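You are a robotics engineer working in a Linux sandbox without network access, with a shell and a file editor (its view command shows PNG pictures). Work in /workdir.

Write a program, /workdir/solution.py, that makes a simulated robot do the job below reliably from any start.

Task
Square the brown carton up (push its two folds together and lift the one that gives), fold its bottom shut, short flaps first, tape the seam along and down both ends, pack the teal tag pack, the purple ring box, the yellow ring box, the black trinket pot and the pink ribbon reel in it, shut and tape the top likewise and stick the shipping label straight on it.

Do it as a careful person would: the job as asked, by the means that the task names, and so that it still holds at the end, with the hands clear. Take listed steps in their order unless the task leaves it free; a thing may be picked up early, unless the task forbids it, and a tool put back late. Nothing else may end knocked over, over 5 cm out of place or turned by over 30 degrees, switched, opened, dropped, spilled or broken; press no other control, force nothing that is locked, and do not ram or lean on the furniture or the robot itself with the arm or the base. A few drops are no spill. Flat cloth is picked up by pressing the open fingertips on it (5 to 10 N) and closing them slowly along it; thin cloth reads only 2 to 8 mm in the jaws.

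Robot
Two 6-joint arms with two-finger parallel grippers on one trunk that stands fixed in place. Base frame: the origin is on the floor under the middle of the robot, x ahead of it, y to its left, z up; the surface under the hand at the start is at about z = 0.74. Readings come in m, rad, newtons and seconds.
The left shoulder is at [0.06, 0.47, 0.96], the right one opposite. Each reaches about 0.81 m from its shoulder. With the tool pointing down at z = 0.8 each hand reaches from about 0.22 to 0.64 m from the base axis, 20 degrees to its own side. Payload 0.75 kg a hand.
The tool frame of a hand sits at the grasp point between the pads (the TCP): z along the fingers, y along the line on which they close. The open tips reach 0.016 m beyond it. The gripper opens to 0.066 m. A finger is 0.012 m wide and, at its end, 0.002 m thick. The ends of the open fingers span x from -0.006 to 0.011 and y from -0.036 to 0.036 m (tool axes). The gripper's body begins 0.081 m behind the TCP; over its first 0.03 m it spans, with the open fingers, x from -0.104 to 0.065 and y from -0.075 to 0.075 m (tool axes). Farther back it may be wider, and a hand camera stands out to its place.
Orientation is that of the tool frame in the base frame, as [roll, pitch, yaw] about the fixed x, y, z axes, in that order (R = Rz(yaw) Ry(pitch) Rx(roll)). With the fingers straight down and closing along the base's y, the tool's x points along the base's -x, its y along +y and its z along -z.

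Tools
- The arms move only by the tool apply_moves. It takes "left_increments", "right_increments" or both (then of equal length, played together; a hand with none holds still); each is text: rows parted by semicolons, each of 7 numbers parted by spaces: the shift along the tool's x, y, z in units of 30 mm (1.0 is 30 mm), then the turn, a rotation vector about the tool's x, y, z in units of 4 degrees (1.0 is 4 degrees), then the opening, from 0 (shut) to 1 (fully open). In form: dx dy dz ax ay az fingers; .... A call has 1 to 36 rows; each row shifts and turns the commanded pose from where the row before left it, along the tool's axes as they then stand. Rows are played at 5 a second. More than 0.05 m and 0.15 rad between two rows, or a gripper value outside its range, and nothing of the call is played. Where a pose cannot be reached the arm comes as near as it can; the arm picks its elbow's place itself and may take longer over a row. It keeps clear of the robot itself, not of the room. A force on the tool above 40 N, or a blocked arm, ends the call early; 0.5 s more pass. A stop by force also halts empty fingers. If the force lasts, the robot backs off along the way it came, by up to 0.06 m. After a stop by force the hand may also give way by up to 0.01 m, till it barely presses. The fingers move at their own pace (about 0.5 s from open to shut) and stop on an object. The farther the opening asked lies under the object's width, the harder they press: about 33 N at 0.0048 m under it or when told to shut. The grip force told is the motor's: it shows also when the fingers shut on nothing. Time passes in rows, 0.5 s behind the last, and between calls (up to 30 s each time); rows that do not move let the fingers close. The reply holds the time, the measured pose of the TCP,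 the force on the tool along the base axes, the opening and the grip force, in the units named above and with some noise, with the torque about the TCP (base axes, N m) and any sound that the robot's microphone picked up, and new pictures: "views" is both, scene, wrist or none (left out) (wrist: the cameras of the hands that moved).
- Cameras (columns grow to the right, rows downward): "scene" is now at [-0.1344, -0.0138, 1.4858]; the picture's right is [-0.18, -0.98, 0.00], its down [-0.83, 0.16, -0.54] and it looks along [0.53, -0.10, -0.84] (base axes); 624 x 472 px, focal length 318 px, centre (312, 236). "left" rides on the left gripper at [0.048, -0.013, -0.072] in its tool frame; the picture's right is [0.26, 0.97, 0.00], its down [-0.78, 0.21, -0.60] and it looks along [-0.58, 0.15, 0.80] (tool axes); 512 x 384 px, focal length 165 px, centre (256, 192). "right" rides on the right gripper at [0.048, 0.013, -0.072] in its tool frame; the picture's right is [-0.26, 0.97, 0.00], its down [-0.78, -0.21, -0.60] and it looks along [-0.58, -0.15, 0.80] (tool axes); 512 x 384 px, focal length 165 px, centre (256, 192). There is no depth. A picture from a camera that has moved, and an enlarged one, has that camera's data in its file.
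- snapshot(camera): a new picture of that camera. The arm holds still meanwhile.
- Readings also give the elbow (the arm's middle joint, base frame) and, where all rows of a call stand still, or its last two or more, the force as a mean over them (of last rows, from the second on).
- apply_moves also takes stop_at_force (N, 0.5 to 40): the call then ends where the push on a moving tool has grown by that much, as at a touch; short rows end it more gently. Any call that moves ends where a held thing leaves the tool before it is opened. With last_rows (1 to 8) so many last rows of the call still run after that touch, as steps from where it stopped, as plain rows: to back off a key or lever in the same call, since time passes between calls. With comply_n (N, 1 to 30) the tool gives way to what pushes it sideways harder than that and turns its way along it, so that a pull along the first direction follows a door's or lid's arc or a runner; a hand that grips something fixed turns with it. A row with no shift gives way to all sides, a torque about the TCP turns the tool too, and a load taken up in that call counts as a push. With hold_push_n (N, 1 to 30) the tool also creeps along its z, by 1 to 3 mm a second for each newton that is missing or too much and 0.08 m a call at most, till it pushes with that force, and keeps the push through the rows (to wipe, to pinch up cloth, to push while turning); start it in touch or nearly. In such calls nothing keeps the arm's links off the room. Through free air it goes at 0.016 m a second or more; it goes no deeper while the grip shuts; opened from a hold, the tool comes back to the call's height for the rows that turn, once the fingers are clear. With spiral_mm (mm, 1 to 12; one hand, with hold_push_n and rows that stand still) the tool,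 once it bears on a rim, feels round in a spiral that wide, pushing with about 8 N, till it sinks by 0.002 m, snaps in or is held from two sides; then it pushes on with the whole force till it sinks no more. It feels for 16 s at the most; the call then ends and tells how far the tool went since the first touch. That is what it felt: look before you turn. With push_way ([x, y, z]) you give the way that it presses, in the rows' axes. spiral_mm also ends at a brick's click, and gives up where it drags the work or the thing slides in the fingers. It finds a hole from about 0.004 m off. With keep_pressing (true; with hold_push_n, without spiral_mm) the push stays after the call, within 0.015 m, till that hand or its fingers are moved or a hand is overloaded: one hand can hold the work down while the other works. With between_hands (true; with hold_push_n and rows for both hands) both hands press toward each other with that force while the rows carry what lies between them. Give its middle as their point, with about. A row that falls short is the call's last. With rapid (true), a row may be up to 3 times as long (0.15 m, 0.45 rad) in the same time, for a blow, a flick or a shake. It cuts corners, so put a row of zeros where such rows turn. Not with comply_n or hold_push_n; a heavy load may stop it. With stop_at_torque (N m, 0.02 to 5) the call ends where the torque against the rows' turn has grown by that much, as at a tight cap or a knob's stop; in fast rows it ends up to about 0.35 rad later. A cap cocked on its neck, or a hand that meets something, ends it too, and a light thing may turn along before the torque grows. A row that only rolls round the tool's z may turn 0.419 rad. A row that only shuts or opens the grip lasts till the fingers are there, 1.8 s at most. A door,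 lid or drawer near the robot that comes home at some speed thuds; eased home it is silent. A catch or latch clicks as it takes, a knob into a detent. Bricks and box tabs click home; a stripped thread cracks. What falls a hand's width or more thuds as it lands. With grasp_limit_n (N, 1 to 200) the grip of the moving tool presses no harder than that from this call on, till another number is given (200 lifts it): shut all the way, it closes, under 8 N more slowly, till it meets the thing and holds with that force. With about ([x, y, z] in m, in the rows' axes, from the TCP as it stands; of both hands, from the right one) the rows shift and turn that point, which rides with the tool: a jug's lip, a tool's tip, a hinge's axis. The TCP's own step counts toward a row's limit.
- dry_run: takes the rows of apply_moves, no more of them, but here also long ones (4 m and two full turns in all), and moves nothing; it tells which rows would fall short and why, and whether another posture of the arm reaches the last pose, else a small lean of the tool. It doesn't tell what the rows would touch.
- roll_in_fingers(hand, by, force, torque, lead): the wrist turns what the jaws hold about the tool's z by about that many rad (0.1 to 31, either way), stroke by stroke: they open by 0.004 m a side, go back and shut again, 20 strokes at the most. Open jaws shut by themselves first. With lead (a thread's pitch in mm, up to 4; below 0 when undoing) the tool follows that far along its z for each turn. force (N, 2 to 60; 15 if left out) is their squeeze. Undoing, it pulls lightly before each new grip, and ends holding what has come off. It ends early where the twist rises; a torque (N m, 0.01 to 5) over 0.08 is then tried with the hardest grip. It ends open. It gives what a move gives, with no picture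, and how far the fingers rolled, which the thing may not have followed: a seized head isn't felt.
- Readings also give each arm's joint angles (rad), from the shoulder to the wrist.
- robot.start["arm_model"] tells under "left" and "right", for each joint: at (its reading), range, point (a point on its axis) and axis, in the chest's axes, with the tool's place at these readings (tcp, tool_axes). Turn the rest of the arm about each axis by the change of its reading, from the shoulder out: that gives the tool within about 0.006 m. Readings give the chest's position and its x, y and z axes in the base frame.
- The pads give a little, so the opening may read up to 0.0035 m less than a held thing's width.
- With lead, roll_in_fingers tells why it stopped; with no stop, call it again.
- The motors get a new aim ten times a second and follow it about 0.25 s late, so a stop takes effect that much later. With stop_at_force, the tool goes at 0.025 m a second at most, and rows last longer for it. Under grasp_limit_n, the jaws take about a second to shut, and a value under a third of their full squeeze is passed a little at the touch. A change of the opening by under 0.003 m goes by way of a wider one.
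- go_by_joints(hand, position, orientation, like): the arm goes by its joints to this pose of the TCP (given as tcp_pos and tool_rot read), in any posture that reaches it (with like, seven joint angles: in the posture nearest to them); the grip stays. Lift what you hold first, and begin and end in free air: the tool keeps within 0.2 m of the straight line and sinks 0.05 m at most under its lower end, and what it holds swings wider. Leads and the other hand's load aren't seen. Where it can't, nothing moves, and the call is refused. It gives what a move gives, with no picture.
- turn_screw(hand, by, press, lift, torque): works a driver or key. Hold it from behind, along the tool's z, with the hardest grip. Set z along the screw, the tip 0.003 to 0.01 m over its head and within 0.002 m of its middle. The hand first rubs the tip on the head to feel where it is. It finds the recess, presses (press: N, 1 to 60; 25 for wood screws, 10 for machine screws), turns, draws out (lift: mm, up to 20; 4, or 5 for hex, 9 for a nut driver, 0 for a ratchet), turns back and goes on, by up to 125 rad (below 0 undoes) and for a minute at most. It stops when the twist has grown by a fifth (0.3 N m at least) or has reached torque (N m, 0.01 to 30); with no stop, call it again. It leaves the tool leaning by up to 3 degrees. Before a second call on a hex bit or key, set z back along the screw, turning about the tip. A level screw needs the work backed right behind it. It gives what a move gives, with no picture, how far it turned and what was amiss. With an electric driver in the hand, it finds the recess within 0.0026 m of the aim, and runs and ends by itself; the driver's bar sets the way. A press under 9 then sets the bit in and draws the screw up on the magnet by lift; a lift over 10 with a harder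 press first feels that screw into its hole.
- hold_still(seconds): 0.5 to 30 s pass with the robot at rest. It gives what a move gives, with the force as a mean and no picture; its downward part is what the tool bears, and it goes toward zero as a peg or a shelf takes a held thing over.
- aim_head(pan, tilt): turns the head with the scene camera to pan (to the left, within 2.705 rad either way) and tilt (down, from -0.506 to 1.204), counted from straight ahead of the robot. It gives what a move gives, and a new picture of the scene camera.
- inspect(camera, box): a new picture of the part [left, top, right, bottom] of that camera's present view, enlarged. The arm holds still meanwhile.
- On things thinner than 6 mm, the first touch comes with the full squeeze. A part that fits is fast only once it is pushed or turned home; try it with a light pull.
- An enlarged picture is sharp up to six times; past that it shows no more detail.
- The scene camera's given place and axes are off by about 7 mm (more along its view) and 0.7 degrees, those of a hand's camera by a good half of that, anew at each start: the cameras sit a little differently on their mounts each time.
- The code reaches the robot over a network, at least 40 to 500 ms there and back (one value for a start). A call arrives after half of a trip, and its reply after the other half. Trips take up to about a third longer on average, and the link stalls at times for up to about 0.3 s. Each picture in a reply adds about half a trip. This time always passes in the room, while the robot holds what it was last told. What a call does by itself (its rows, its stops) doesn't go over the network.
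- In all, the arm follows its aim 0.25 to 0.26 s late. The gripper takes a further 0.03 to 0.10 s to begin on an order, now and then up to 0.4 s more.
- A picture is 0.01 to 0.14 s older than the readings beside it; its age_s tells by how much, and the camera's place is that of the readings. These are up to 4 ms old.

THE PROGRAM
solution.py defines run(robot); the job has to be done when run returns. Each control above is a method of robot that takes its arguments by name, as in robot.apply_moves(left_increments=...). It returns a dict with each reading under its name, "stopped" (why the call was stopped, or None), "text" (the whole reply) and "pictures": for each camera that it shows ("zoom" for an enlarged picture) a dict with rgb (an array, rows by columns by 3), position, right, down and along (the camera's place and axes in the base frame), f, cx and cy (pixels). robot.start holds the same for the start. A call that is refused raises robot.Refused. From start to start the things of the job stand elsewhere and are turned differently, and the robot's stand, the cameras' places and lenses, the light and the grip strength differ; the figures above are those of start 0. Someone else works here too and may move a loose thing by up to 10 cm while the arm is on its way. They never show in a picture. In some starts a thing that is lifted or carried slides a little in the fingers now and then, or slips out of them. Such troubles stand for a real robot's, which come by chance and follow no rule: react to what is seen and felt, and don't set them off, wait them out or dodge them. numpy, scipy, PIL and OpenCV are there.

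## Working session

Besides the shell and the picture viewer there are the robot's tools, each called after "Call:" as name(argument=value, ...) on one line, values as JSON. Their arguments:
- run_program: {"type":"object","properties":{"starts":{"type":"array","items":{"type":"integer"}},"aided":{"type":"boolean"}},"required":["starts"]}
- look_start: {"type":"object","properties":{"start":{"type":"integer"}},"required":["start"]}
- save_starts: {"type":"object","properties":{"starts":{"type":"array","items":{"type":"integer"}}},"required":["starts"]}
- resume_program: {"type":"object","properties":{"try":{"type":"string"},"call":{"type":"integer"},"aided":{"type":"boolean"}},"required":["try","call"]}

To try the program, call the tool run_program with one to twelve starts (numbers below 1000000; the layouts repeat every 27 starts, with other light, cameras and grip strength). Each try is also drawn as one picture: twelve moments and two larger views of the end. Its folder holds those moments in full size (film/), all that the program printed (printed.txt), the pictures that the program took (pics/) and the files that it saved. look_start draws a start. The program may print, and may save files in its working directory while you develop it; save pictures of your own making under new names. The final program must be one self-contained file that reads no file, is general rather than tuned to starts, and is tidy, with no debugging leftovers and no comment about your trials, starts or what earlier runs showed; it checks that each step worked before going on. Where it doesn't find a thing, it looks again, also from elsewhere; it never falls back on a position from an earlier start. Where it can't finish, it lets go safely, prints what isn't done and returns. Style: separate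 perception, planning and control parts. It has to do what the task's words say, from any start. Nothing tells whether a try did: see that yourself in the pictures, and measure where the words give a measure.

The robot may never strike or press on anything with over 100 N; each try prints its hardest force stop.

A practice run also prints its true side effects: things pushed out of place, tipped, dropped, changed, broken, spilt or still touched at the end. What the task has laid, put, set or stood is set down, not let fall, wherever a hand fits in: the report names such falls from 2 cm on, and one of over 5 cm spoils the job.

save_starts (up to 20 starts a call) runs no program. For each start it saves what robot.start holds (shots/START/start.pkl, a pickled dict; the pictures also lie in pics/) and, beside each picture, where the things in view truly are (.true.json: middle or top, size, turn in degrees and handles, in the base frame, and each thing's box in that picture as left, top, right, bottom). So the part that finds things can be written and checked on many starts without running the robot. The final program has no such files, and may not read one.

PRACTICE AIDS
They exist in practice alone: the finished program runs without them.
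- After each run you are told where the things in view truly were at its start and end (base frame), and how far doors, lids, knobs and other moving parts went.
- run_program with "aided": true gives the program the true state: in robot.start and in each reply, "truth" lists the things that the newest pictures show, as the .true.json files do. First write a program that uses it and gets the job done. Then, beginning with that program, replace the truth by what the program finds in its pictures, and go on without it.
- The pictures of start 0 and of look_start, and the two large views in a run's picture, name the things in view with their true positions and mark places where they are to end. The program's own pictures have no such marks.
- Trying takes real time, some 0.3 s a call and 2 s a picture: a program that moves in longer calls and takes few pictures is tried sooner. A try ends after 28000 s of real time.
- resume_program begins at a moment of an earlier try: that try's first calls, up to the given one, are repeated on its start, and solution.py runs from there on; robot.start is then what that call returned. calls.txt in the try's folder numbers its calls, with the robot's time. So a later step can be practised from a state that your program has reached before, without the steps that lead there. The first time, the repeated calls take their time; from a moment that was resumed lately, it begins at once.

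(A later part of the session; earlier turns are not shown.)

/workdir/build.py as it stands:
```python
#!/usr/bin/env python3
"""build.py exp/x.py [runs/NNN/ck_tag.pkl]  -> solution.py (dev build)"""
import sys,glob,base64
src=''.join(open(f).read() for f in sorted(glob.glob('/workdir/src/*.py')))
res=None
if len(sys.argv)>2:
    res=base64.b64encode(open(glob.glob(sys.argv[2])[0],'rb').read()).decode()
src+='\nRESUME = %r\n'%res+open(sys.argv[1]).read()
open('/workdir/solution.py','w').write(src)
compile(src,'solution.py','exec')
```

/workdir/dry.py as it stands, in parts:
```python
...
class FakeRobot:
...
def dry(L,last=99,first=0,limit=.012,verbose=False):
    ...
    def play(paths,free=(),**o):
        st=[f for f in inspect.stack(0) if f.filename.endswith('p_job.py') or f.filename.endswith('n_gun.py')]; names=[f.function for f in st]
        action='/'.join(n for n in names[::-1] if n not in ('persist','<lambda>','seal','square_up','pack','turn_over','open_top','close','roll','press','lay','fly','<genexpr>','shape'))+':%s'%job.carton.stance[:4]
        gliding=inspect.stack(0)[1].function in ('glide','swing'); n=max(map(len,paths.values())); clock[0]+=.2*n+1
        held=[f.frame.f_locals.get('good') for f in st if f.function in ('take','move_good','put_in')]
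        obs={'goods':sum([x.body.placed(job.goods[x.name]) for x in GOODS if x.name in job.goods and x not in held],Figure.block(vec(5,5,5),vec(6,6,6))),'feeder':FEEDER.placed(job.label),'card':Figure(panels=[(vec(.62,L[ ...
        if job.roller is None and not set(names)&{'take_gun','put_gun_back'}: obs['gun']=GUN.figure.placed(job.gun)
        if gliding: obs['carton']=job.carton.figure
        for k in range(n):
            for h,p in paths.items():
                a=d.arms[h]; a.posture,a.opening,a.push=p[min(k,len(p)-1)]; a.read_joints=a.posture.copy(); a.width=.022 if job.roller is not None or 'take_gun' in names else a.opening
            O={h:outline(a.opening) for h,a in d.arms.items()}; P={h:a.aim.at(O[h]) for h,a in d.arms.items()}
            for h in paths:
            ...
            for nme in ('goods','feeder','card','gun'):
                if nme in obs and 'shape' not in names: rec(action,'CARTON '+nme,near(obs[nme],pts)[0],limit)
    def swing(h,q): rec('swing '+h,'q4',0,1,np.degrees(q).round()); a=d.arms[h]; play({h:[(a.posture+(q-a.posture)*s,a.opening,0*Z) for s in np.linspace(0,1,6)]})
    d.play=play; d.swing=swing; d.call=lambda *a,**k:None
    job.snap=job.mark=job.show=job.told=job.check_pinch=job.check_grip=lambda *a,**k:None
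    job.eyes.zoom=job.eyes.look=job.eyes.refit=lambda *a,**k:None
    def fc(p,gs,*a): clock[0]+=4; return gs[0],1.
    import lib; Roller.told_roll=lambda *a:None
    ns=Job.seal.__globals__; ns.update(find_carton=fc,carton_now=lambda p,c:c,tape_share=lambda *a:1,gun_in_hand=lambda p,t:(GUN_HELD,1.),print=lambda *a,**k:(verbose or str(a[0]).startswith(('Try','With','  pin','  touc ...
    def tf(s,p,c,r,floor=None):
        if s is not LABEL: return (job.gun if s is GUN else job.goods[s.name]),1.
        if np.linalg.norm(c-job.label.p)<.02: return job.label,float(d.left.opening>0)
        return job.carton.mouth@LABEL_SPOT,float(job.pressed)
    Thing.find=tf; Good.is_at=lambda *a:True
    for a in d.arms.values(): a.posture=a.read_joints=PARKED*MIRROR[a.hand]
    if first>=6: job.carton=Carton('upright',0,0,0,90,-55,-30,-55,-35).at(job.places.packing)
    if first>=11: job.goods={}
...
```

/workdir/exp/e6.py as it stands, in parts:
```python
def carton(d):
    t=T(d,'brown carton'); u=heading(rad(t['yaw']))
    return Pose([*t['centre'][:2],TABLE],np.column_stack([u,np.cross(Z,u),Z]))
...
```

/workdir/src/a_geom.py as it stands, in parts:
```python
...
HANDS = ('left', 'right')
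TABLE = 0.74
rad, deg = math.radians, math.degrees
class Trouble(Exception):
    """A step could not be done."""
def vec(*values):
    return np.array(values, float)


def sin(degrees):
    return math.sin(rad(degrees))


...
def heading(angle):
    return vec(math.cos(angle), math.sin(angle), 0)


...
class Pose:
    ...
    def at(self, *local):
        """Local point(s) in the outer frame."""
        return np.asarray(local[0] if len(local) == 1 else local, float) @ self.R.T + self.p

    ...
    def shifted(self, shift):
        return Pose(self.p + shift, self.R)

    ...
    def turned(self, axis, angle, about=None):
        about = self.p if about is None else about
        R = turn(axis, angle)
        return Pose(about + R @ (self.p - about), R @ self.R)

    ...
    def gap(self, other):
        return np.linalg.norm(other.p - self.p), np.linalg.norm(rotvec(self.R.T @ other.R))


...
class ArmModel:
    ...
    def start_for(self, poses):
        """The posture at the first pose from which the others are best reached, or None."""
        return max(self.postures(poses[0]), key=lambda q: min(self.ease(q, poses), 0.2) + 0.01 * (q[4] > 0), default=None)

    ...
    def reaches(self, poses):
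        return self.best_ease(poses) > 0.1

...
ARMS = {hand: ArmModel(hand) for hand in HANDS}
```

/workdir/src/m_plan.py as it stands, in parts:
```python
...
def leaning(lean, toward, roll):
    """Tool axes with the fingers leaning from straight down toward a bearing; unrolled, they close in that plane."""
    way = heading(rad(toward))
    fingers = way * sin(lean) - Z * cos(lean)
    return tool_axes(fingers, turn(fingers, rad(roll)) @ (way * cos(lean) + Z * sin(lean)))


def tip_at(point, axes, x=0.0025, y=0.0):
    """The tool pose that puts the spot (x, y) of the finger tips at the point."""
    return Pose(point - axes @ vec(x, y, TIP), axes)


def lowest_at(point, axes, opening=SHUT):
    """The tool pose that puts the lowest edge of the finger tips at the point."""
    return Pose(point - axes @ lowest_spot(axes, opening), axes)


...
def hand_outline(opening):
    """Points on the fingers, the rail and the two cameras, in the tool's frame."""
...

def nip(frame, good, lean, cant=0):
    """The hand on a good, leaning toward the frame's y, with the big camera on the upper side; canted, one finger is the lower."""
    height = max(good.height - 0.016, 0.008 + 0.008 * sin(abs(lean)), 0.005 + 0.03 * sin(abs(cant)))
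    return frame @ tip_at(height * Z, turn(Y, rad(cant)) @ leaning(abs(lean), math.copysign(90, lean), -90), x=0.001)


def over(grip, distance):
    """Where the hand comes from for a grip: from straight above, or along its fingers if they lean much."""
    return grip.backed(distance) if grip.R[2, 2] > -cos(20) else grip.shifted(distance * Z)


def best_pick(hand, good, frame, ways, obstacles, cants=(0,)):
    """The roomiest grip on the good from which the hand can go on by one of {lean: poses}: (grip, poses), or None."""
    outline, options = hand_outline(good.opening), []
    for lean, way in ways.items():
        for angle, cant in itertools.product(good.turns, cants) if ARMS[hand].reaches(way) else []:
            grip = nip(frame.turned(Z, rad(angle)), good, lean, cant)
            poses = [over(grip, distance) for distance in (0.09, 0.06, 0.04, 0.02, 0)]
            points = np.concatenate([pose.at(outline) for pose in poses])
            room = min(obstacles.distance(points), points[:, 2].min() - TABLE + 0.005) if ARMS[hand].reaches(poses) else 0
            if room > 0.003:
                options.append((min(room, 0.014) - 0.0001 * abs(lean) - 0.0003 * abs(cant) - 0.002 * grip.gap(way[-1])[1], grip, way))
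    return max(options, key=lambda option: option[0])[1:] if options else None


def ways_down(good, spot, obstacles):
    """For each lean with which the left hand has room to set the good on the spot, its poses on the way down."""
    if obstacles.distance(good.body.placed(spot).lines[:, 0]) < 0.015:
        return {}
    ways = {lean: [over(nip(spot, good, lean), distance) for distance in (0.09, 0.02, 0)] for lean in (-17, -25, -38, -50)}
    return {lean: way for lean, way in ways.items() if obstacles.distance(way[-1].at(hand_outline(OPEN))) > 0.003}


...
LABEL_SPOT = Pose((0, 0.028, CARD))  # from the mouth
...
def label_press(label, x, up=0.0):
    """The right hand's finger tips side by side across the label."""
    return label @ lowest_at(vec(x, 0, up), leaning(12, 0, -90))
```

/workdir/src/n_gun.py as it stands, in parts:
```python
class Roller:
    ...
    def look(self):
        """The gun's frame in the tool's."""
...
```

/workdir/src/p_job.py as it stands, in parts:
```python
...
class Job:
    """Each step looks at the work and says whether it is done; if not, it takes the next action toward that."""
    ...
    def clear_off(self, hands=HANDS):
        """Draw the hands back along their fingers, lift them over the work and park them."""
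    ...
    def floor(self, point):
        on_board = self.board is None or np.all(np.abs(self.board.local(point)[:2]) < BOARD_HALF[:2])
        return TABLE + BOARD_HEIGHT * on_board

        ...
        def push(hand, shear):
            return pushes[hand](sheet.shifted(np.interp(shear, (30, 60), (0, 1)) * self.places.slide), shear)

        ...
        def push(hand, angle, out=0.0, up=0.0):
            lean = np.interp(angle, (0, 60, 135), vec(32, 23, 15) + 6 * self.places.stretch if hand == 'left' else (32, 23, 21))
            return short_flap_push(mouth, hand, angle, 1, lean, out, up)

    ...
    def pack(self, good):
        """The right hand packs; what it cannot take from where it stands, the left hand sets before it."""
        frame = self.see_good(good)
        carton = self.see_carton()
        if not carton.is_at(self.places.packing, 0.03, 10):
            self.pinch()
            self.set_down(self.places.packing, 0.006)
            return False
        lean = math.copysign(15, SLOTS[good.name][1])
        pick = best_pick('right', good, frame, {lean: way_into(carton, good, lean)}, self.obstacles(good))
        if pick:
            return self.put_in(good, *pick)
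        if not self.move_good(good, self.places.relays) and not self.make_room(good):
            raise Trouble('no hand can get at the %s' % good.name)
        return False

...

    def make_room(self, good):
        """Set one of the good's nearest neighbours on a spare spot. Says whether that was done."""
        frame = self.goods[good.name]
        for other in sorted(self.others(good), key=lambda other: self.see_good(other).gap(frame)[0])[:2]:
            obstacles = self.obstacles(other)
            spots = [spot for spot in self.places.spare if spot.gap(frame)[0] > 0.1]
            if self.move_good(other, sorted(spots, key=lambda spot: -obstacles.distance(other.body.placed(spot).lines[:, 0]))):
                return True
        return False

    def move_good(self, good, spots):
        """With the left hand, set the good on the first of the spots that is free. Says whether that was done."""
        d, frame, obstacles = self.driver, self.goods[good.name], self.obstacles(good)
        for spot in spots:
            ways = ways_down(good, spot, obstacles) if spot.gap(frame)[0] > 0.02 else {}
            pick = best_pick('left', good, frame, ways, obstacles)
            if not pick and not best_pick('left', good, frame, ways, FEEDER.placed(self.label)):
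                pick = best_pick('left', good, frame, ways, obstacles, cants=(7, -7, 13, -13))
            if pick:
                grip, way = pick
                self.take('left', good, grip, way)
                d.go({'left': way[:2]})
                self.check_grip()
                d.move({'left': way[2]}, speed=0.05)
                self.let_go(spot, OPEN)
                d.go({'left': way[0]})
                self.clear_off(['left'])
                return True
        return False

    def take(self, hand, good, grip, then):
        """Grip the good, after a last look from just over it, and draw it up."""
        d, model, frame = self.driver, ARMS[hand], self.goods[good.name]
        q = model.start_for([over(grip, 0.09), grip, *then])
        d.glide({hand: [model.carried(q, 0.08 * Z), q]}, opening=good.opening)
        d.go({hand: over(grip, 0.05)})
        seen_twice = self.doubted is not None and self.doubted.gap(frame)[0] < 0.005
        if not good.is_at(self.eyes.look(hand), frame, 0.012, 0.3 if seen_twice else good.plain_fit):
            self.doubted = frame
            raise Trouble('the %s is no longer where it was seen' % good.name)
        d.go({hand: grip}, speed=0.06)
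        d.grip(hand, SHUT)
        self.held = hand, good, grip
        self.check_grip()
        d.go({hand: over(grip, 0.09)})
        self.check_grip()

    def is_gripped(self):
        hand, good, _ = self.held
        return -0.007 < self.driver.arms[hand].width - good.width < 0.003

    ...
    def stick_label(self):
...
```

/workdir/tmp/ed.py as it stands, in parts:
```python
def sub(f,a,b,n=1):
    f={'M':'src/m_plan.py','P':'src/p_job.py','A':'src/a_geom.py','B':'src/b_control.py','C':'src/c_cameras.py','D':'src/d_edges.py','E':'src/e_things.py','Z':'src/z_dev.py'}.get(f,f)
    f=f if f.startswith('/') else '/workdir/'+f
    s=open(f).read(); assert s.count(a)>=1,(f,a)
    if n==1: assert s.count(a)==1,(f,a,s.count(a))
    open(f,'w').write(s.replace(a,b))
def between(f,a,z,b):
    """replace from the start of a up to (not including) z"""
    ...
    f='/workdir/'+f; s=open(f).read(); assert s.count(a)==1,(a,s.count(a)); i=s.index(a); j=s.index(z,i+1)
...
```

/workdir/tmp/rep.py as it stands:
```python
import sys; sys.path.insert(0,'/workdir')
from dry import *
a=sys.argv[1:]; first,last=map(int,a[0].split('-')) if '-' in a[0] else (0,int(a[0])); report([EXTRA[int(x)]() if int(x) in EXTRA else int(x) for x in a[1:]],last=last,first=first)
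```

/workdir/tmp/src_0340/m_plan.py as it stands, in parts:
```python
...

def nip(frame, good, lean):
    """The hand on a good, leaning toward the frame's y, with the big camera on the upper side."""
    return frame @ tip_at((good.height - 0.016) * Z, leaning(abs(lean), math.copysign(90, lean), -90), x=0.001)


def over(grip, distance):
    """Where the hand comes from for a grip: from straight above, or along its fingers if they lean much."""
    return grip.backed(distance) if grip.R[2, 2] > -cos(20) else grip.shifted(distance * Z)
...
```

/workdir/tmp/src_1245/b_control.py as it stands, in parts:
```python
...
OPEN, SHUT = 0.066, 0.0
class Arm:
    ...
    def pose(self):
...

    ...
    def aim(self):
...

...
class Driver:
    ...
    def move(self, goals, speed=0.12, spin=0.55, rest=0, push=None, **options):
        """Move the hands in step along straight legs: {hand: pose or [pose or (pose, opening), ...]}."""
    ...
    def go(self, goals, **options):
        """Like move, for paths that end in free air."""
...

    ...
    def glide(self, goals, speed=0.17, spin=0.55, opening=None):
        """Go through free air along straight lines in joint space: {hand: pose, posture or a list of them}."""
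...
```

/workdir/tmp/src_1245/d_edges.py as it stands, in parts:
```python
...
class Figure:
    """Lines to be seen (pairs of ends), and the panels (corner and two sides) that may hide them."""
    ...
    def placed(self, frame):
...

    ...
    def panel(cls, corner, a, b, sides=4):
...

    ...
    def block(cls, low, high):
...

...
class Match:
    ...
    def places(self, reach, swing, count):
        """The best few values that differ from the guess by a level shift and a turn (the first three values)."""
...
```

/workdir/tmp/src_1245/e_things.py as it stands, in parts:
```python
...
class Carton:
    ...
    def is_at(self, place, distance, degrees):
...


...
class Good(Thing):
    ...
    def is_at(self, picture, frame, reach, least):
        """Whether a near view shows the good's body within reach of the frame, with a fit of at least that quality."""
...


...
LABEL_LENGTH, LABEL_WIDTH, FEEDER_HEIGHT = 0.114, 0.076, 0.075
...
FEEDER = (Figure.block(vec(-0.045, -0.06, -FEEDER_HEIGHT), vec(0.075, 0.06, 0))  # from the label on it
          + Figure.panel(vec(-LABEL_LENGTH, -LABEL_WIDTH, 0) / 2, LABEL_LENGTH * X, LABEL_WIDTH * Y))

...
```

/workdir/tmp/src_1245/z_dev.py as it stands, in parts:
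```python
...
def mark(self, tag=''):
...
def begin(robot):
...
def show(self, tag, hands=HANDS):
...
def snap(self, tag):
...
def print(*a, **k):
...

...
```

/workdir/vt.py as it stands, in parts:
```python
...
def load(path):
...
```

```bash
cd /workdir; python3 - <<'EOF'
import sys; sys.path.insert(0,'tmp')
from ed import *
sub('E','''         + Figure.panel(vec(-LABEL_LENGTH, -LABEL_WIDTH, 0) / 2, LABEL_LENGTH * X, LABEL_WIDTH * Y))''',
'''         + Figure.block(vec(-LABEL_LENGTH, -LABEL_WIDTH, -0.06) / 2, vec(LABEL_LENGTH, LABEL_WIDTH, 0) / 2))''')
between('M','def nip(frame','def over(grip','''def nip(frame, good, lean):
    """The hand on a good, leaning toward the frame's y, with the big camera on the upper side."""
    height = max(good.height - 0.016, 0.008 + 0.008 * sin(abs(lean)))
    return frame @ tip_at(height * Z, leaning(abs(lean), math.copysign(90, lean), -90), x=0.001)


''')
between('M','def best_pick','def ways_down','''def transfer(grip, way):
    """The left hand's poses from over its grip to the end of a way down."""
    return [over(grip, 0.09).toward(way[0], share) for share in np.linspace(0, 1, 8)] + way[1:]


def best_pick(hand, good, frame, ways, obstacles, least_room=0.003):
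    """The roomiest grip on the good from which the hand can go on by one of {lean: poses}: (grip, poses), or None."""
    model, outline, options = ARMS[hand], hand_outline(good.opening), []
    for lean, way in ways.items():
        for angle in good.turns if model.reaches(way) else []:
            grip = nip(frame.turned(Z, rad(angle)), good, lean)
            poses = [over(grip, distance) for distance in (0.09, 0.06, 0.04, 0.02, 0)]
            points = np.concatenate([pose.at(outline) for pose in poses])
            room = min(obstacles.distance(points), points[:, 2].min() - TABLE + 0.005) if model.reaches(poses) else 0
            if room > least_room and (hand == 'right' or model.reaches(poses + transfer(grip, way))):
                options.append((min(room, 0.014) - 0.0001 * abs(lean) - 0.002 * grip.gap(way[-1])[1], grip, way))
    return max(options, key=lambda option: option[0])[1:] if options else None


def good_pin(frame, good, up=0.0):
    """The left hand's finger tips side by side on the good's top."""
    return lowest_at(frame.p + (good.height + up) * Z, leaning(17, -90, -90), 0.016)


def slide_goal(good, frame, ways, obstacles, floor):
    """The nearest place that the good can be slid to, for the left hand to take it from there, or None."""
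    outline = hand_outline(0.016)
    for distance, toward in itertools.product((0.02, 0.035, 0.05, 0.07), range(0, 360, 20)):
        course = [frame.shifted(share * distance * heading(rad(toward))) for share in (0, 0.5, 1)]
        pins = [good_pin(place, good, up) for place in course for up in (0.06, 0)]
        body = np.concatenate([good.body.placed(place).lines[:, 0] for place in course[1:]])
        if (obstacles.distance(np.concatenate([body, *(pin.at(outline) for pin in pins)])) > 0.006
                and all(floor(point) == floor(frame.p) for point in body) and ARMS['left'].reaches(pins)
                and best_pick('left', good, course[-1], ways, obstacles, 0.007)):
            return course[-1]
    return None


''')
sub('P','''            if not pick and not best_pick('left', good, frame, ways, FEEDER.placed(self.label)):
                pick = best_pick('left', good, frame, ways, obstacles, cants=(7, -7, 13, -13))
''','')
sub('P',"self.take('left', good, grip, way)","self.take('left', good, grip, transfer(grip, way))")
sub('P','''        if not self.move_good(good, self.places.relays) and not self.make_room(good):''','''        if not (self.move_good(good, self.places.relays) or self.slide_good(good) or self.make_room(good)):''')
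sub('P','''    def make_room(self, good):''','''    def slide_good(self, good):
        """Slide a flat good under the left hand's finger tips to where they have room around it. Says whether that was done."""
        d, frame, obstacles = self.driver, self.goods[good.name], self.obstacles(good)
        ways = ways_down(good, self.places.relays[0], obstacles)
        goal = good.height < 0.6 * good.width and slide_goal(good, frame, ways, obstacles, self.floor)
        if goal:
            print('  slide', (goal.p - frame.p).round(3))  # DEV
            d.glide({'left': [good_pin(frame, good, up) for up in (0.16, 0.08)]}, opening=OPEN)
            self.confirm_good('left', good)
            d.grip('left', 0.016)
            d.go({'left': good_pin(frame, good, 0.012)}, speed=0.06)
            d.move({'left': good_pin(frame, good)}, speed=0.04)
            for place in (frame, goal):
                d.move({'left': good_pin(place, good)}, speed=0.04, rest=1, push={'left': -4 * Z})
                self.show('slid', ['left'])  # DEV
            self.goods[good.name] = goal
            d.go({'left': good_pin(goal, good, 0.07)})
            self.clear_off(['left'])
        return bool(goal)

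    def make_room(self, good):''')
sub('P','''        seen_twice = self.doubted is not None and self.doubted.gap(frame)[0] < 0.005
        if not good.is_at(self.eyes.look(hand), frame, 0.012, 0.3 if seen_twice else good.plain_fit):
            self.doubted = frame
            raise Trouble('the %s is no longer where it was seen' % good.name)
''','''        self.confirm_good(hand, good)
''')
sub('P','''        d, model, frame = self.driver, ARMS[hand], self.goods[good.name]
        q = model.start_for([over''','''        d, model = self.driver, ARMS[hand]
        q = model.start_for([over''')
sub('P','''    def is_gripped(self):''','''    def confirm_good(self, hand, good):
        """With the hand about to touch the good, make sure that it's still where it was seen."""
        frame = self.goods[good.name]
        seen_twice = self.doubted is not None and self.doubted.gap(frame)[0] < 0.005
        if not good.is_at(self.eyes.look(hand), frame, 0.012, 0.3 if seen_twice else good.plain_fit):
            self.doubted = frame
            raise Trouble('the %s is no longer where it was seen' % good.name)

    def is_gripped(self):''')
EOF
sed -i "s/f.function in ('take','move_good','put_in')/f.function in ('take','move_good','put_in','slide_good')/; s/('Try','With','  pin','  touch')/('Try','With','  slide')/" dry.py
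python3 - <<'EOF'
import json,glob
for s in range(27):
    T={}
    for f in glob.glob('/workdir/shots/%d/pics/*.true.json'%s):
        t=json.load(open(f)); t=t if isinstance(t,list) else t.get('things',t); T.update({o['name']:o for o in t})
    print(s,len(T),'black work board' in T,'shipping label' in T,end=' | ')
EOF
ls runs/066_start*/truth.pkl; (time python3 tmp/rep.py 6-10 21 22) 2>&1 | tail -40 | cut -c1-170
```

```text
0 16 True True | 1 16 True True | 2 16 True True | 3 16 True True | 4 16 True True | 5 16 True True | 6 16 True True | 7 16 True True | 8 16 True True | 9 16 True True | 10 16 True True | 11 16 False True | 12 16 True True | 13 16 True True | 14 16 True True | 15 16 True True | 16 16 True True | 17 16 True True | 18 16 True True | 19 16 True True | 20 16 True True | 21 16 True True | 22 16 False True | 23 16 True True | 24 16 True True | 25 16 True True | 26 16 True True | runs/066_start0/truth.pkl
runs/066_start1/truth.pkl
runs/066_start10/truth.pkl
runs/066_start11/truth.pkl
runs/066_start12/truth.pkl
runs/066_start2/truth.pkl
runs/066_start4/truth.pkl
runs/066_start6/truth.pkl
  slide [-0.009  0.049  0.   ]
21 edge 0.062 t 345
Traceback (most recent call last):
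  File "/workdir/tmp/rep.py", line 3, in <module>
    a=sys.argv[1:]; first,last=map(int,a[0].split('-')) if '-' in a[0] else (0,int(a[0])); report([EXTRA[int(x)]() if int(x) in EXTRA else int(x) for x in a[1:]],last=las
                                                                                           ~~~~~~^^^^^^^^^^^^^^^^^^^^^^^^^^^^^^^^^^^^^^^^^^^^^^^^^^^^^^^^^^^^^^^^^^^^^^^^^
  File "/workdir/dry.py", line 86, in report
    L=layout(s) if isinstance(s,int) else s; s=L.get('name',s); W,t,_=dry(L,**k); print(s,'edge %.3f t %.0f'%(L['edge'],t))
      ~~~~~~^^^
  File "/workdir/dry.py", line 9, in layout
    L={}; o=T['black work board']; L['board']=level(*o['centre'][:2],rad(o['yaw']))
            ~^^^^^^^^^^^^^^^^^^^^
KeyError: 'black work board'

real	0m13.024s
user	0m12.374s
sys	0m0.521s
```

```bash
cd /workdir; python3 - <<'EOF'
import sys; sys.path.insert(0,'tmp')
from ed import *
sub('dry.py',"L={}; o=T['black work board'];","L={}; o=T.get('black work board',dict(centre=[.452,.112],yaw=-90));")
EOF
cat > exp/l1.py <<'EOF'
def lab(job, tag):
    t = T('shipping label'); c = T('brown carton') or T('brown carton back wall') or {}; d = job.driver
    builtins.print('%3d' % DEV['n'], tag, t and (t['centre'], t['yaw'], t['tilt'], t['foot_top_z']), 'box', c.get('centre'), 'R', d.right.force.round(), (d.right.pose.p * 1000).round(), d.heard)
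def run(robot):
    job = begin(robot); d = job.driver; play = d.play
    def play2(*a, **k):
        play(*a, **k)
        if job.peeled or d.right.push.any(): lab(job, '')
    d.play = play2
    job.clear_off_ = job.clear_off
    def co(hands=HANDS):
        if not job.pressed: job.clear_off_(hands)
    job.clear_off = co
    job.stick_label()
    d.play = play
    goal = job.carton.mouth @ LABEL_SPOT
    def dab(x, force, opening=0.02, rest=1, y=0):
        g = goal.shifted(y * goal.R[:, 1])
        d.go({'right': [d.right.aim.shifted(0.012 * Z), (label_press(g, x, 0.012), opening)]}, rest=1)
        lab(job, '  up')
        d.move({'right': label_press(g, x)}, speed=0.04)
        d.move({'right': label_press(g, x)}, push={'right': -force * Z}, rest=rest)
        lab(job, 'dab %s %s %s' % (x, force, rest))
    for a in ((0, 8, .02, 15), (0.012, 8), (-0.012, 8), (0, 14), (0.012, 14), (-0.012, 14), (-0.038, 14), (0.038, 14), (0, 22), (0.012, 22), (-0.012, 22), (-.038, 22), (0.038, 22), (0, 22, 0.0)):
        if T('shipping label')['tilt'] < 2: break
        dab(*a)
    d.go({'right': d.right.aim.shifted(0.03 * Z)}); lab(job, 'end')
    job.clear_off_(); job.snap('end'); job.mark('end')
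EOF
./build.py exp/l1.py runs/082_start7/ck_0591.pkl && ./py <<'EOF'
from dry import *
j=Job(FakeRobot()); a=set(vars(j)); e=set(vars(j.eyes)); c=set(vars(j.eyes.calibration)); r=set(vars(j.driver.left))
st=ck('082_start7/ck_0591')
print(a^set(st['job']), e^set(st['eyes']), c^set(vars(st['eyes']['calibration'])), r^set(st['arms']['left']))
EOF
(python3 tmp/rep.py 13 0 1 2 3 4 5 6 7 8 9 10 11 12 13 > tmp/h1.txt 2>&1; python3 tmp/rep.py 13 14 15 16 17 18 19 20 21 22 23 24 25 26 > tmp/h2.txt 2>&1) > /dev/null 2>&1 &
```

```text
{'eyes', 'gun_stowed', 'peeled', 'driver'} {'driver'} set() {'model'}
```

Call:
resume_program(try="082_start7", call=591, aided=true)

```text
start 7: the program crashed; ended at 1413 s after 82 calls; force stops 0; side effects: none; picture: runs/087_start7/film.png
truly, at the start (base frame, m): brown carton middle [0.419, -0.052, 0.742], turned -85.0 degrees; teal tag pack middle [0.54, 0.212, 0.76], turned -90.0 degrees; brown carton inside top [0.379, -0.055, 0.818], turned -85.0 degrees; purple ring box middle [0.369, 0.262, 0.768], turned -90.0 degrees; yellow ring box middle [0.369, 0.162, 0.768], turned -90.0 degrees; black trinket pot middle [0.456, 0.262, 0.771], turned -90.0 degrees; pink ribbon reel middle [0.456, 0.162, 0.761], turned -90.0 degrees; shipping label middle [0.66, 0.194, 0.815], turned -89.0 degrees; brown carton left bottom flap middle [0.336, -0.023, 0.748], turned to 0.0 degrees (shut 90.0, open 0.0); brown carton front bottom flap middle [0.335, -0.058, 0.742], turned to 0.0 degrees (shut 90.0, open 0.0); black work board middle [0.454, 0.212, 0.744], turned -90.0 degrees; brown carton left wall middle [0.416, -0.017, 0.748], turned to 2.0 degrees (shut 90.0, open 0.0); brown carton back bottom flap middle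 [0.347, -0.208, 0.751], turned to 0.0 degrees (shut 90.0, open 0.0); brown carton back wall middle [0.431, -0.201, 0.751], turned to 178.0 degrees (shut 90.0, open 0.0); brown carton left top flap middle [0.496, -0.01, 0.748], turned to 0.0 degrees (shut 90.0, open 0.0); brown carton front top flap middle [0.502, -0.045, 0.742], turned to 0.0 degrees (shut 90.0, open 0.0)
truly, at the end (base frame, m): brown carton middle [0.391, -0.024, 0.787], turned -4.0 degrees; shipping label middle [0.388, -0.072, 0.835], turned -93.0 degrees; brown carton back wall middle [0.386, -0.178, 0.787], turned to 92.1 degrees (shut 90.0, open 0.0); red tape gun middle [0.551, -0.418, 0.769], turned -1.0 degrees
truly, parts that move: brown carton left bottom flap turns from 90 (shut) to 0 (open) degrees: 0 at the start, -44.9 to 117.4 on the way, 89.7 at the end; brown carton front bottom flap turns from 90 (shut) to 0 (open) degrees: 0 at the start, -67.7 to 90.3 on the way, 90 at the end; brown carton left wall turns from 90 (shut) to 0 (open) degrees: 2 at the start, 2 to 135 on the way, 87.9 at the end; brown carton back bottom flap turns from 90 (shut) to 0 (open) degrees: 0 at the start, -99.4 to 90.3 on the way, 90 at the end; brown carton back wall turns from 90 (shut) to 0 (open) degrees: 178 at the start, 45 to 178 on the way, 92.1 at the end; brown carton left top flap turns from 90 (shut) to 0 (open) degrees: 0 at the start, -56.7 to 116.5 on the way, 89.9 at the end; brown carton front top flap turns from 90 (shut) to 0 (open) degrees: 0 at the start, -103.1 to 90.6 on the way, 90.2 at the end; brown carton back top flap turns from 90 (shut) to 0 (open) degrees: 0 at the start, -99.8 to 90.3 on the way, 89.8 at the end
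box [0.392, -0.024, 0.787] R [ 1.  1. 10.] [427. -77. 853.] 
621  ([0.393, -0.072, 0.848], -93.0, 4, [0.835, 0.861]) box [0.392, -0.023, 0.787] R [0. 0. 9.] [427. -77. 852.] 
625  ([0.389, -0.071, 0.836], -93.0, 4, [0.835, 0.838]) box [0.392, -0.023, 0.787] R [ 1.  0. 10.] [427. -77. 852.] 
629  ([0.389, -0.072, 0.836], -93.0, 4, [0.835, 0.838]) box [0.392, -0.023, 0.787] R [ 0.  1. 10.] [427. -77. 852.] 
631  ([0.389, -0.072, 0.836], -93.0, 4, [0.835, 0.838]) box [0.392, -0.023, 0.787] R [-0.  0. 10.] [427. -77. 852.] 
634  ([0.389, -0.071, 0.835], -93.0, 0, [0.834, 0.836]) box [0.392, -0.023, 0.787] R [2. 0. 9.] [438. -77. 852.] 
637  ([0.389, -0.072, 0.835], -93.0, 0, [0.834, 0.836]) box [0.392, -0.024, 0.787] R [-2. -2.  8.] [415. -78. 852.] 
640  ([0.389, -0.072, 0.835], -93.0, 0, [0.834, 0.836]) box [0.392, -0.024, 0.787] R [ 1.  2. 10.] [394. -75. 852.] 
643  ([0.389, -0.072, 0.835], -93.0, 0, [0.834, 0.836]) box [0.392, -0.024, 0.787] R [-1. -2.  9.] [368. -74. 852.] 
646  ([0.389, -0.072, 0.835], -93.0, 0, [0.834, 0.836]) box [0.392, -0.024, 0.787] R [1. 1. 7.] [345. -71. 852.] 
652  ([0.389, -0.072, 0.835], -93.0, 0, [0.835, 0.836]) box [0.391, -0.024, 0.787] R [-0.  0.  8.] [346. -71. 852.] 
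655  ([0.389, -0.072, 0.835], -93.0, 0, [0.835, 0.836]) box [0.391, -0.024, 0.787] R [-2. -4. 10.] [368. -72. 853.] 
658  ([0.389, -0.072, 0.835], -93.0, 0, [0.835, 0.836]) box [0.391, -0.024, 0.787] R [ 1. -0.  9.] [390. -71. 853.] 
661  ([0.388, -0.072, 0.835], -93.0, 0, [0.835, 0.836]) box [0.391, -0.024, 0.787] R [ 0.  1. 12.] [414. -74. 853.] 
664  ([0.388, -0.072, 0.835], -93.0, 0, [0.835, 0.836]) box [0.391, -0.024, 0.787] R [ 0. -1. 10.] [435. -73. 852.] 
669 end ([0.388, -0.072, 0.835], -93.0, 0, [0.835, 0.836]) box [0.391, -0.024, 0.787] R [-0.  1. -2.] [434. -74. 898.] 
Traceback (most recent call last):
  File "solution.py", line 2792, in run
    job.clear_off_(); job.snap('end'); job.mark('end')
                                       ~~~~~~~~^^^^^^^
  File "solution.py", line 2639, in mark
    pickle.dump(plain(st), open('ck_%04d%s.pkl' % (DEV['n'], tag), 'wb'))
    ~~~~~~~~~~~^^^^^^^^^^^^^^^^^^^^^^^^^^^^^^^^^^^^^^^^^^^^^^^^^^^^^^^^^^
_pickle.PicklingError: Can't pickle <class '<run_path>.Job'>: import of module '<run_path>' failed
```

```bash
cd /workdir; head -14 runs/087_start7/printed.txt | cut -c1-150; cat tmp/h1.txt tmp/h2.txt | grep -v ' q4 ' | cut -c1-190
```

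```text
605  ([0.551, 0.197, 0.909], -89.0, 34, [0.879, 0.938]) box [0.392, -0.023, 0.787] R [0. 0. 0.] [ 222. -512. 1031.] 
607  ([0.396, -0.072, 0.912], -94.0, 36, [0.882, 0.942]) box [0.392, -0.023, 0.787] R [0. 0. 0.] [ 222. -512. 1031.] 
608  ([0.397, -0.072, 0.913], -94.0, 34, [0.883, 0.942]) box [0.392, -0.023, 0.787] R [-4. -4. -1.] [ 440. -133.  980.] 
613  ([0.398, -0.071, 0.876], -94.0, 35, [0.846, 0.905]) box [0.392, -0.023, 0.787] R [-3. -4. -1.] [ 440. -133.  980.] 
614  ([0.393, -0.071, 0.848], -93.0, 5, [0.835, 0.862]) box [0.392, -0.023, 0.787] R [-3. -3.  0.] [ 441. -132.  980.] 
618  ([0.393, -0.072, 0.848], -93.0, 5, [0.835, 0.862]) box [0.392, -0.023, 0.787] R [-4. -5.  0.] [428. -77. 870.] 
619  ([0.393, -0.072, 0.848], -93.0, 5, [0.835, 0.862]) box [0.392, -0.024, 0.787] R [0. 1. 2.] [428. -77. 854.] 
620  ([0.393, -0.072, 0.848], -93.0, 7, [0.835, 0.862]) box [0.392, -0.024, 0.787] R [ 1.  1. 10.] [427. -77. 853.] 
621  ([0.393, -0.072, 0.848], -93.0, 4, [0.835, 0.861]) box [0.392, -0.023, 0.787] R [0. 0. 9.] [427. -77. 852.] 
625  ([0.389, -0.071, 0.836], -93.0, 4, [0.835, 0.838]) box [0.392, -0.023, 0.787] R [ 1.  0. 10.] [427. -77. 852.] 
629  ([0.389, -0.072, 0.836], -93.0, 4, [0.835, 0.838]) box [0.392, -0.023, 0.787] R [ 0.  1. 10.] [427. -77. 852.] 
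631  ([0.389, -0.072, 0.836], -93.0, 4, [0.835, 0.838]) box [0.392, -0.023, 0.787] R [-0.  0. 10.] [427. -77. 852.] 
634  ([0.389, -0.071, 0.835], -93.0, 0, [0.834, 0.836]) box [0.392, -0.023, 0.787] R [2. 0. 9.] [438. -77. 852.] 
637  ([0.389, -0.072, 0.835], -93.0, 0, [0.834, 0.836]) box [0.392, -0.024, 0.787] R [-2. -2.  8.] [415. -78. 852.] 
Trying again, as the short flaps do not go down.
Trying again, as the short flaps do not go down.
Trying again, as the short flaps do not go down.
Trying again, as the short flaps do not go down.
NOT DONE shut and tape the bottom
0 edge 0.012 t 659
Trying again, as the short flaps do not go down.
Trying again, as the short flaps do not go down.
Trying again, as the short flaps do not go down.
Trying again, as the short flaps do not go down.
NOT DONE shut and tape the bottom
1 edge 0.058 t 653
Trying again, as the short flaps do not go down.
Trying again, as the short flaps do not go down.
Trying again, as the short flaps do not go down.
Trying again, as the short flaps do not go down.
NOT DONE shut and tape the bottom
2 edge 0.024 t 680
Trying again, as the short flaps do not go down.
Trying again, as the short flaps do not go down.
Trying again, as the short flaps do not go down.
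Trying again, as the short flaps do not go down.
NOT DONE shut and tape the bottom
3 edge -0.005 t 699
Trying again, as the short flaps do not go down.
Trying again, as the short flaps do not go down.
Trying again, as the short flaps do not go down.
Trying again, as the short flaps do not go down.
NOT DONE shut and tape the bottom
4 edge 0.108 t 653
Trying again, as the short flaps do not go down.
Trying again, as the short flaps do not go down.
Trying again, as the short flaps do not go down.
Trying again, as the short flaps do not go down.
NOT DONE shut and tape the bottom
5 edge 0.112 t 653
Trying again, as the short flaps do not go down.
Trying again, as the short flaps do not go down.
Trying again, as the short flaps do not go down.
Trying again, as the short flaps do not go down.
NOT DONE shut and tape the bottom
6 edge 0.062 t 653
Trying again, as the short flaps do not go down.
Trying again, as the short flaps do not go down.
Trying again, as the short flaps do not go down.
Trying again, as the short flaps do not go down.
NOT DONE shut and tape the bottom
7 edge 0.112 t 652
Trying again, as the short flaps do not go down.
Trying again, as the short flaps do not go down.
Trying again, as the short flaps do not go down.
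Trying again, as the short flaps do not go down.
NOT DONE shut and tape the bottom
8 edge 0.109 t 705
Trying again, as the short flaps do not go down.
Trying again, as the short flaps do not go down.
Trying again, as the short flaps do not go down.
Trying again, as the short flaps do not go down.
NOT DONE shut and tape the bottom
9 edge 0.112 t 653
Trying again, as the short flaps do not go down.
Trying again, as the short flaps do not go down.
Trying again, as the short flaps do not go down.
Trying again, as the short flaps do not go down.
NOT DONE shut and tape the bottom
10 edge 0.036 t 661
Trying again, as the short flaps do not go down.
Trying again, as the short flaps do not go down.
Trying again, as the short flaps do not go down.
Trying again, as the short flaps do not go down.
NOT DONE shut and tape the bottom
11 edge 0.063 t 654
Trying again, as the short flaps do not go down.
Trying again, as the short flaps do not go down.
Trying again, as the short flaps do not go down.
Trying again, as the short flaps do not go down.
NOT DONE shut and tape the bottom
12 edge 0.012 t 659
Trying again, as the short flaps do not go down.
Trying again, as the short flaps do not go down.
Trying again, as the short flaps do not go down.
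Trying again, as the short flaps do not go down.
NOT DONE shut and tape the bottom
13 edge 0.012 t 678
crease_short_flaps:upen hands 0.008 line434 starts [3, 0, 1, 2, 4, 5, 6, 7, 8, 9, 10, 11, 12, 13]
drag:lyin CARTON card 0.000  starts [1, 6, 3, 5, 4, 2]
take_gun:lyin CARTON card 0.001  starts [3]
take_gun:lyin GUN carton 0.010 line528 k2/14 [ 0.485 -0.443  0.747] starts [3]
put_gun_back:lyin CARTON card 0.001  starts [3]
squeeze:lyin l goods 0.006 cube line294 starts [11, 6]
put_gun_back:lyin GUN carton 0.004 line544 k39/58 [ 0.415 -0.38   0.756] starts [8]
drag:lyin CARTON gun 0.000  starts [13]
Trying again, as the short flaps do not go down.
Trying again, as the short flaps do not go down.
Trying again, as the short flaps do not go down.
Trying again, as the short flaps do not go down.
NOT DONE shut and tape the bottom
14 edge 0.048 t 654
Trying again, as the short flaps do not go down.
Trying again, as the short flaps do not go down.
Trying again, as the short flaps do not go down.
Trying again, as the short flaps do not go down.
NOT DONE shut and tape the bottom
15 edge 0.023 t 658
Trying again, as the short flaps do not go down.
Trying again, as the short flaps do not go down.
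Trying again, as the short flaps do not go down.
Trying again, as the short flaps do not go down.
NOT DONE shut and tape the bottom
16 edge 0.012 t 679
Trying again, as the short flaps do not go down.
Trying again, as the short flaps do not go down.
Trying again, as the short flaps do not go down.
Trying again, as the short flaps do not go down.
NOT DONE shut and tape the bottom
17 edge -0.038 t 685
Trying again, as the short flaps do not go down.
Trying again, as the short flaps do not go down.
Trying again, as the short flaps do not go down.
Trying again, as the short flaps do not go down.
NOT DONE shut and tape the bottom
18 edge 0.011 t 658
Trying again, as the short flaps do not go down.
Trying again, as the short flaps do not go down.
Trying again, as the short flaps do not go down.
Trying again, as the short flaps do not go down.
NOT DONE shut and tape the bottom
19 edge 0.107 t 704
Trying again, as the short flaps do not go down.
Trying again, as the short flaps do not go down.
Trying again, as the short flaps do not go down.
Trying again, as the short flaps do not go down.
NOT DONE shut and tape the bottom
20 edge -0.040 t 685
Trying again, as the short flaps do not go down.
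Trying again, as the short flaps do not go down.
Trying again, as the short flaps do not go down.
Trying again, as the short flaps do not go down.
NOT DONE shut and tape the bottom
21 edge 0.062 t 653
Trying again, as the short flaps do not go down.
Trying again, as the short flaps do not go down.
Trying again, as the short flaps do not go down.
Trying again, as the short flaps do not go down.
NOT DONE shut and tape the bottom
22 edge 0.012 t 679
Trying again, as the short flaps do not go down.
Trying again, as the short flaps do not go down.
Trying again, as the short flaps do not go down.
Trying again, as the short flaps do not go down.
NOT DONE shut and tape the bottom
23 edge 0.012 t 659
Trying again, as the short flaps do not go down.
Trying again, as the short flaps do not go down.
Trying again, as the short flaps do not go down.
Trying again, as the short flaps do not go down.
NOT DONE shut and tape the bottom
24 edge 0.112 t 692
Trying again, as the short flaps do not go down.
Trying again, as the short flaps do not go down.
Trying again, as the short flaps do not go down.
Trying again, as the short flaps do not go down.
NOT DONE shut and tape the bottom
25 edge 0.058 t 653
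Trying again, as the short flaps do not go down.
Trying again, as the short flaps do not go down.
Trying again, as the short flaps do not go down.
Trying again, as the short flaps do not go down.
NOT DONE shut and tape the bottom
26 edge 0.061 t 654
drag:lyin CARTON gun 0.000  starts [26, 14, 16, 25, 17]
squeeze:lyin l goods 0.004 cube line294 starts [14, 20, 22, 17, 21]
crease_short_flaps:upen hands 0.008 line434 starts [14, 15, 16, 18, 19, 21, 22, 23, 24, 25, 26]
bend_flap:lyin r plate 0.007 rail line254 starts [20, 17]
lift_fold:lyin l plate 0.007 rail line278 starts [20, 17]
squeeze:lyin l joint 0.064 [-59.  63.  45.   3.  54.  31.] starts [20, 17]
stand_up:lyin r plate 0.008 rail line307 starts [20, 17]
pinch:upen l carton 0.009 finger line337 starts [17, 20]
drag:lyin l joint 0.054 [-55.  64.  45.  -3.  43.   7.] starts [20]
drag:lyin l goods 0.011 finger line214 starts [20, 26]
bend_flap:lyin l goods 0.009 cube line249 starts [20]
drag:lyin CARTON card 0.000  starts [22, 23, 26, 25]
```

```bash
cd /workdir && ls && wc -l src/*.py && cat exp/l1.py && cat build.py
```

```text
build.py
dry.py
exp
geo.py
lg
lib.py
mont.py
old
p0000.pic
pics
py
runs
shots
solution.py
src
start0
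tmp
tr.py
vt.py
   236 src/a_geom.py
   234 src/b_control.py
   217 src/c_cameras.py
   204 src/d_edges.py
   296 src/e_things.py
   384 src/m_plan.py
    61 src/n_gun.py
   959 src/p_job.py
   171 src/z_dev.py
  2762 total
def lab(job, tag):
    t = T('shipping label'); c = T('brown carton') or T('brown carton back wall') or {}; d = job.driver
    builtins.print('%3d' % DEV['n'], tag, t and (t['centre'], t['yaw'], t['tilt'], t['foot_top_z']), 'box', c.get('centre'), 'R', d.right.force.round(), (d.right.pose.p * 1000).round(), d.heard)
def run(robot):
    job = begin(robot); d = job.driver; play = d.play
    def play2(*a, **k):
        play(*a, **k)
        if job.peeled or d.right.push.any(): lab(job, '')
    d.play = play2
    job.clear_off_ = job.clear_off
    def co(hands=HANDS):
        if not job.pressed: job.clear_off_(hands)
    job.clear_off = co
    job.stick_label()
    d.play = play
    goal = job.carton.mouth @ LABEL_SPOT
    def dab(x, force, opening=0.02, rest=1, y=0):
        g = goal.shifted(y * goal.R[:, 1])
        d.go({'right': [d.right.aim.shifted(0.012 * Z), (label_press(g, x, 0.012), opening)]}, rest=1)
        lab(job, '  up')
        d.move({'right': label_press(g, x)}, speed=0.04)
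        d.move({'right': label_press(g, x)}, push={'right': -force * Z}, rest=rest)
        lab(job, 'dab %s %s %s' % (x, force, rest))
    for a in ((0, 8, .02, 15), (0.012, 8), (-0.012, 8), (0, 14), (0.012, 14), (-0.012, 14), (-0.038, 14), (0.038, 14), (0, 22), (0.012, 22), (-0.012, 22), (-.038, 22), (0.038, 22), (0, 22, 0.0)):
        if T('shipping label')['tilt'] < 2: break
        dab(*a)
    d.go({'right': d.right.aim.shifted(0.03 * Z)}); lab(job, 'end')
    job.clear_off_(); job.snap('end'); job.mark('end')
#!/usr/bin/env python3
"""build.py exp/x.py [runs/NNN/ck_tag.pkl]  -> solution.py (dev build)"""
import sys,glob,base64
src=''.join(open(f).read() for f in sorted(glob.glob('/workdir/src/*.py')))
res=None
if len(sys.argv)>2:
    res=base64.b64encode(open(glob.glob(sys.argv[2])[0],'rb').read()).decode()
src+='\nRESUME = %r\n'%res+open(sys.argv[1]).read()
open('/workdir/solution.py','w').write(src)
compile(src,'solution.py','exec')
```

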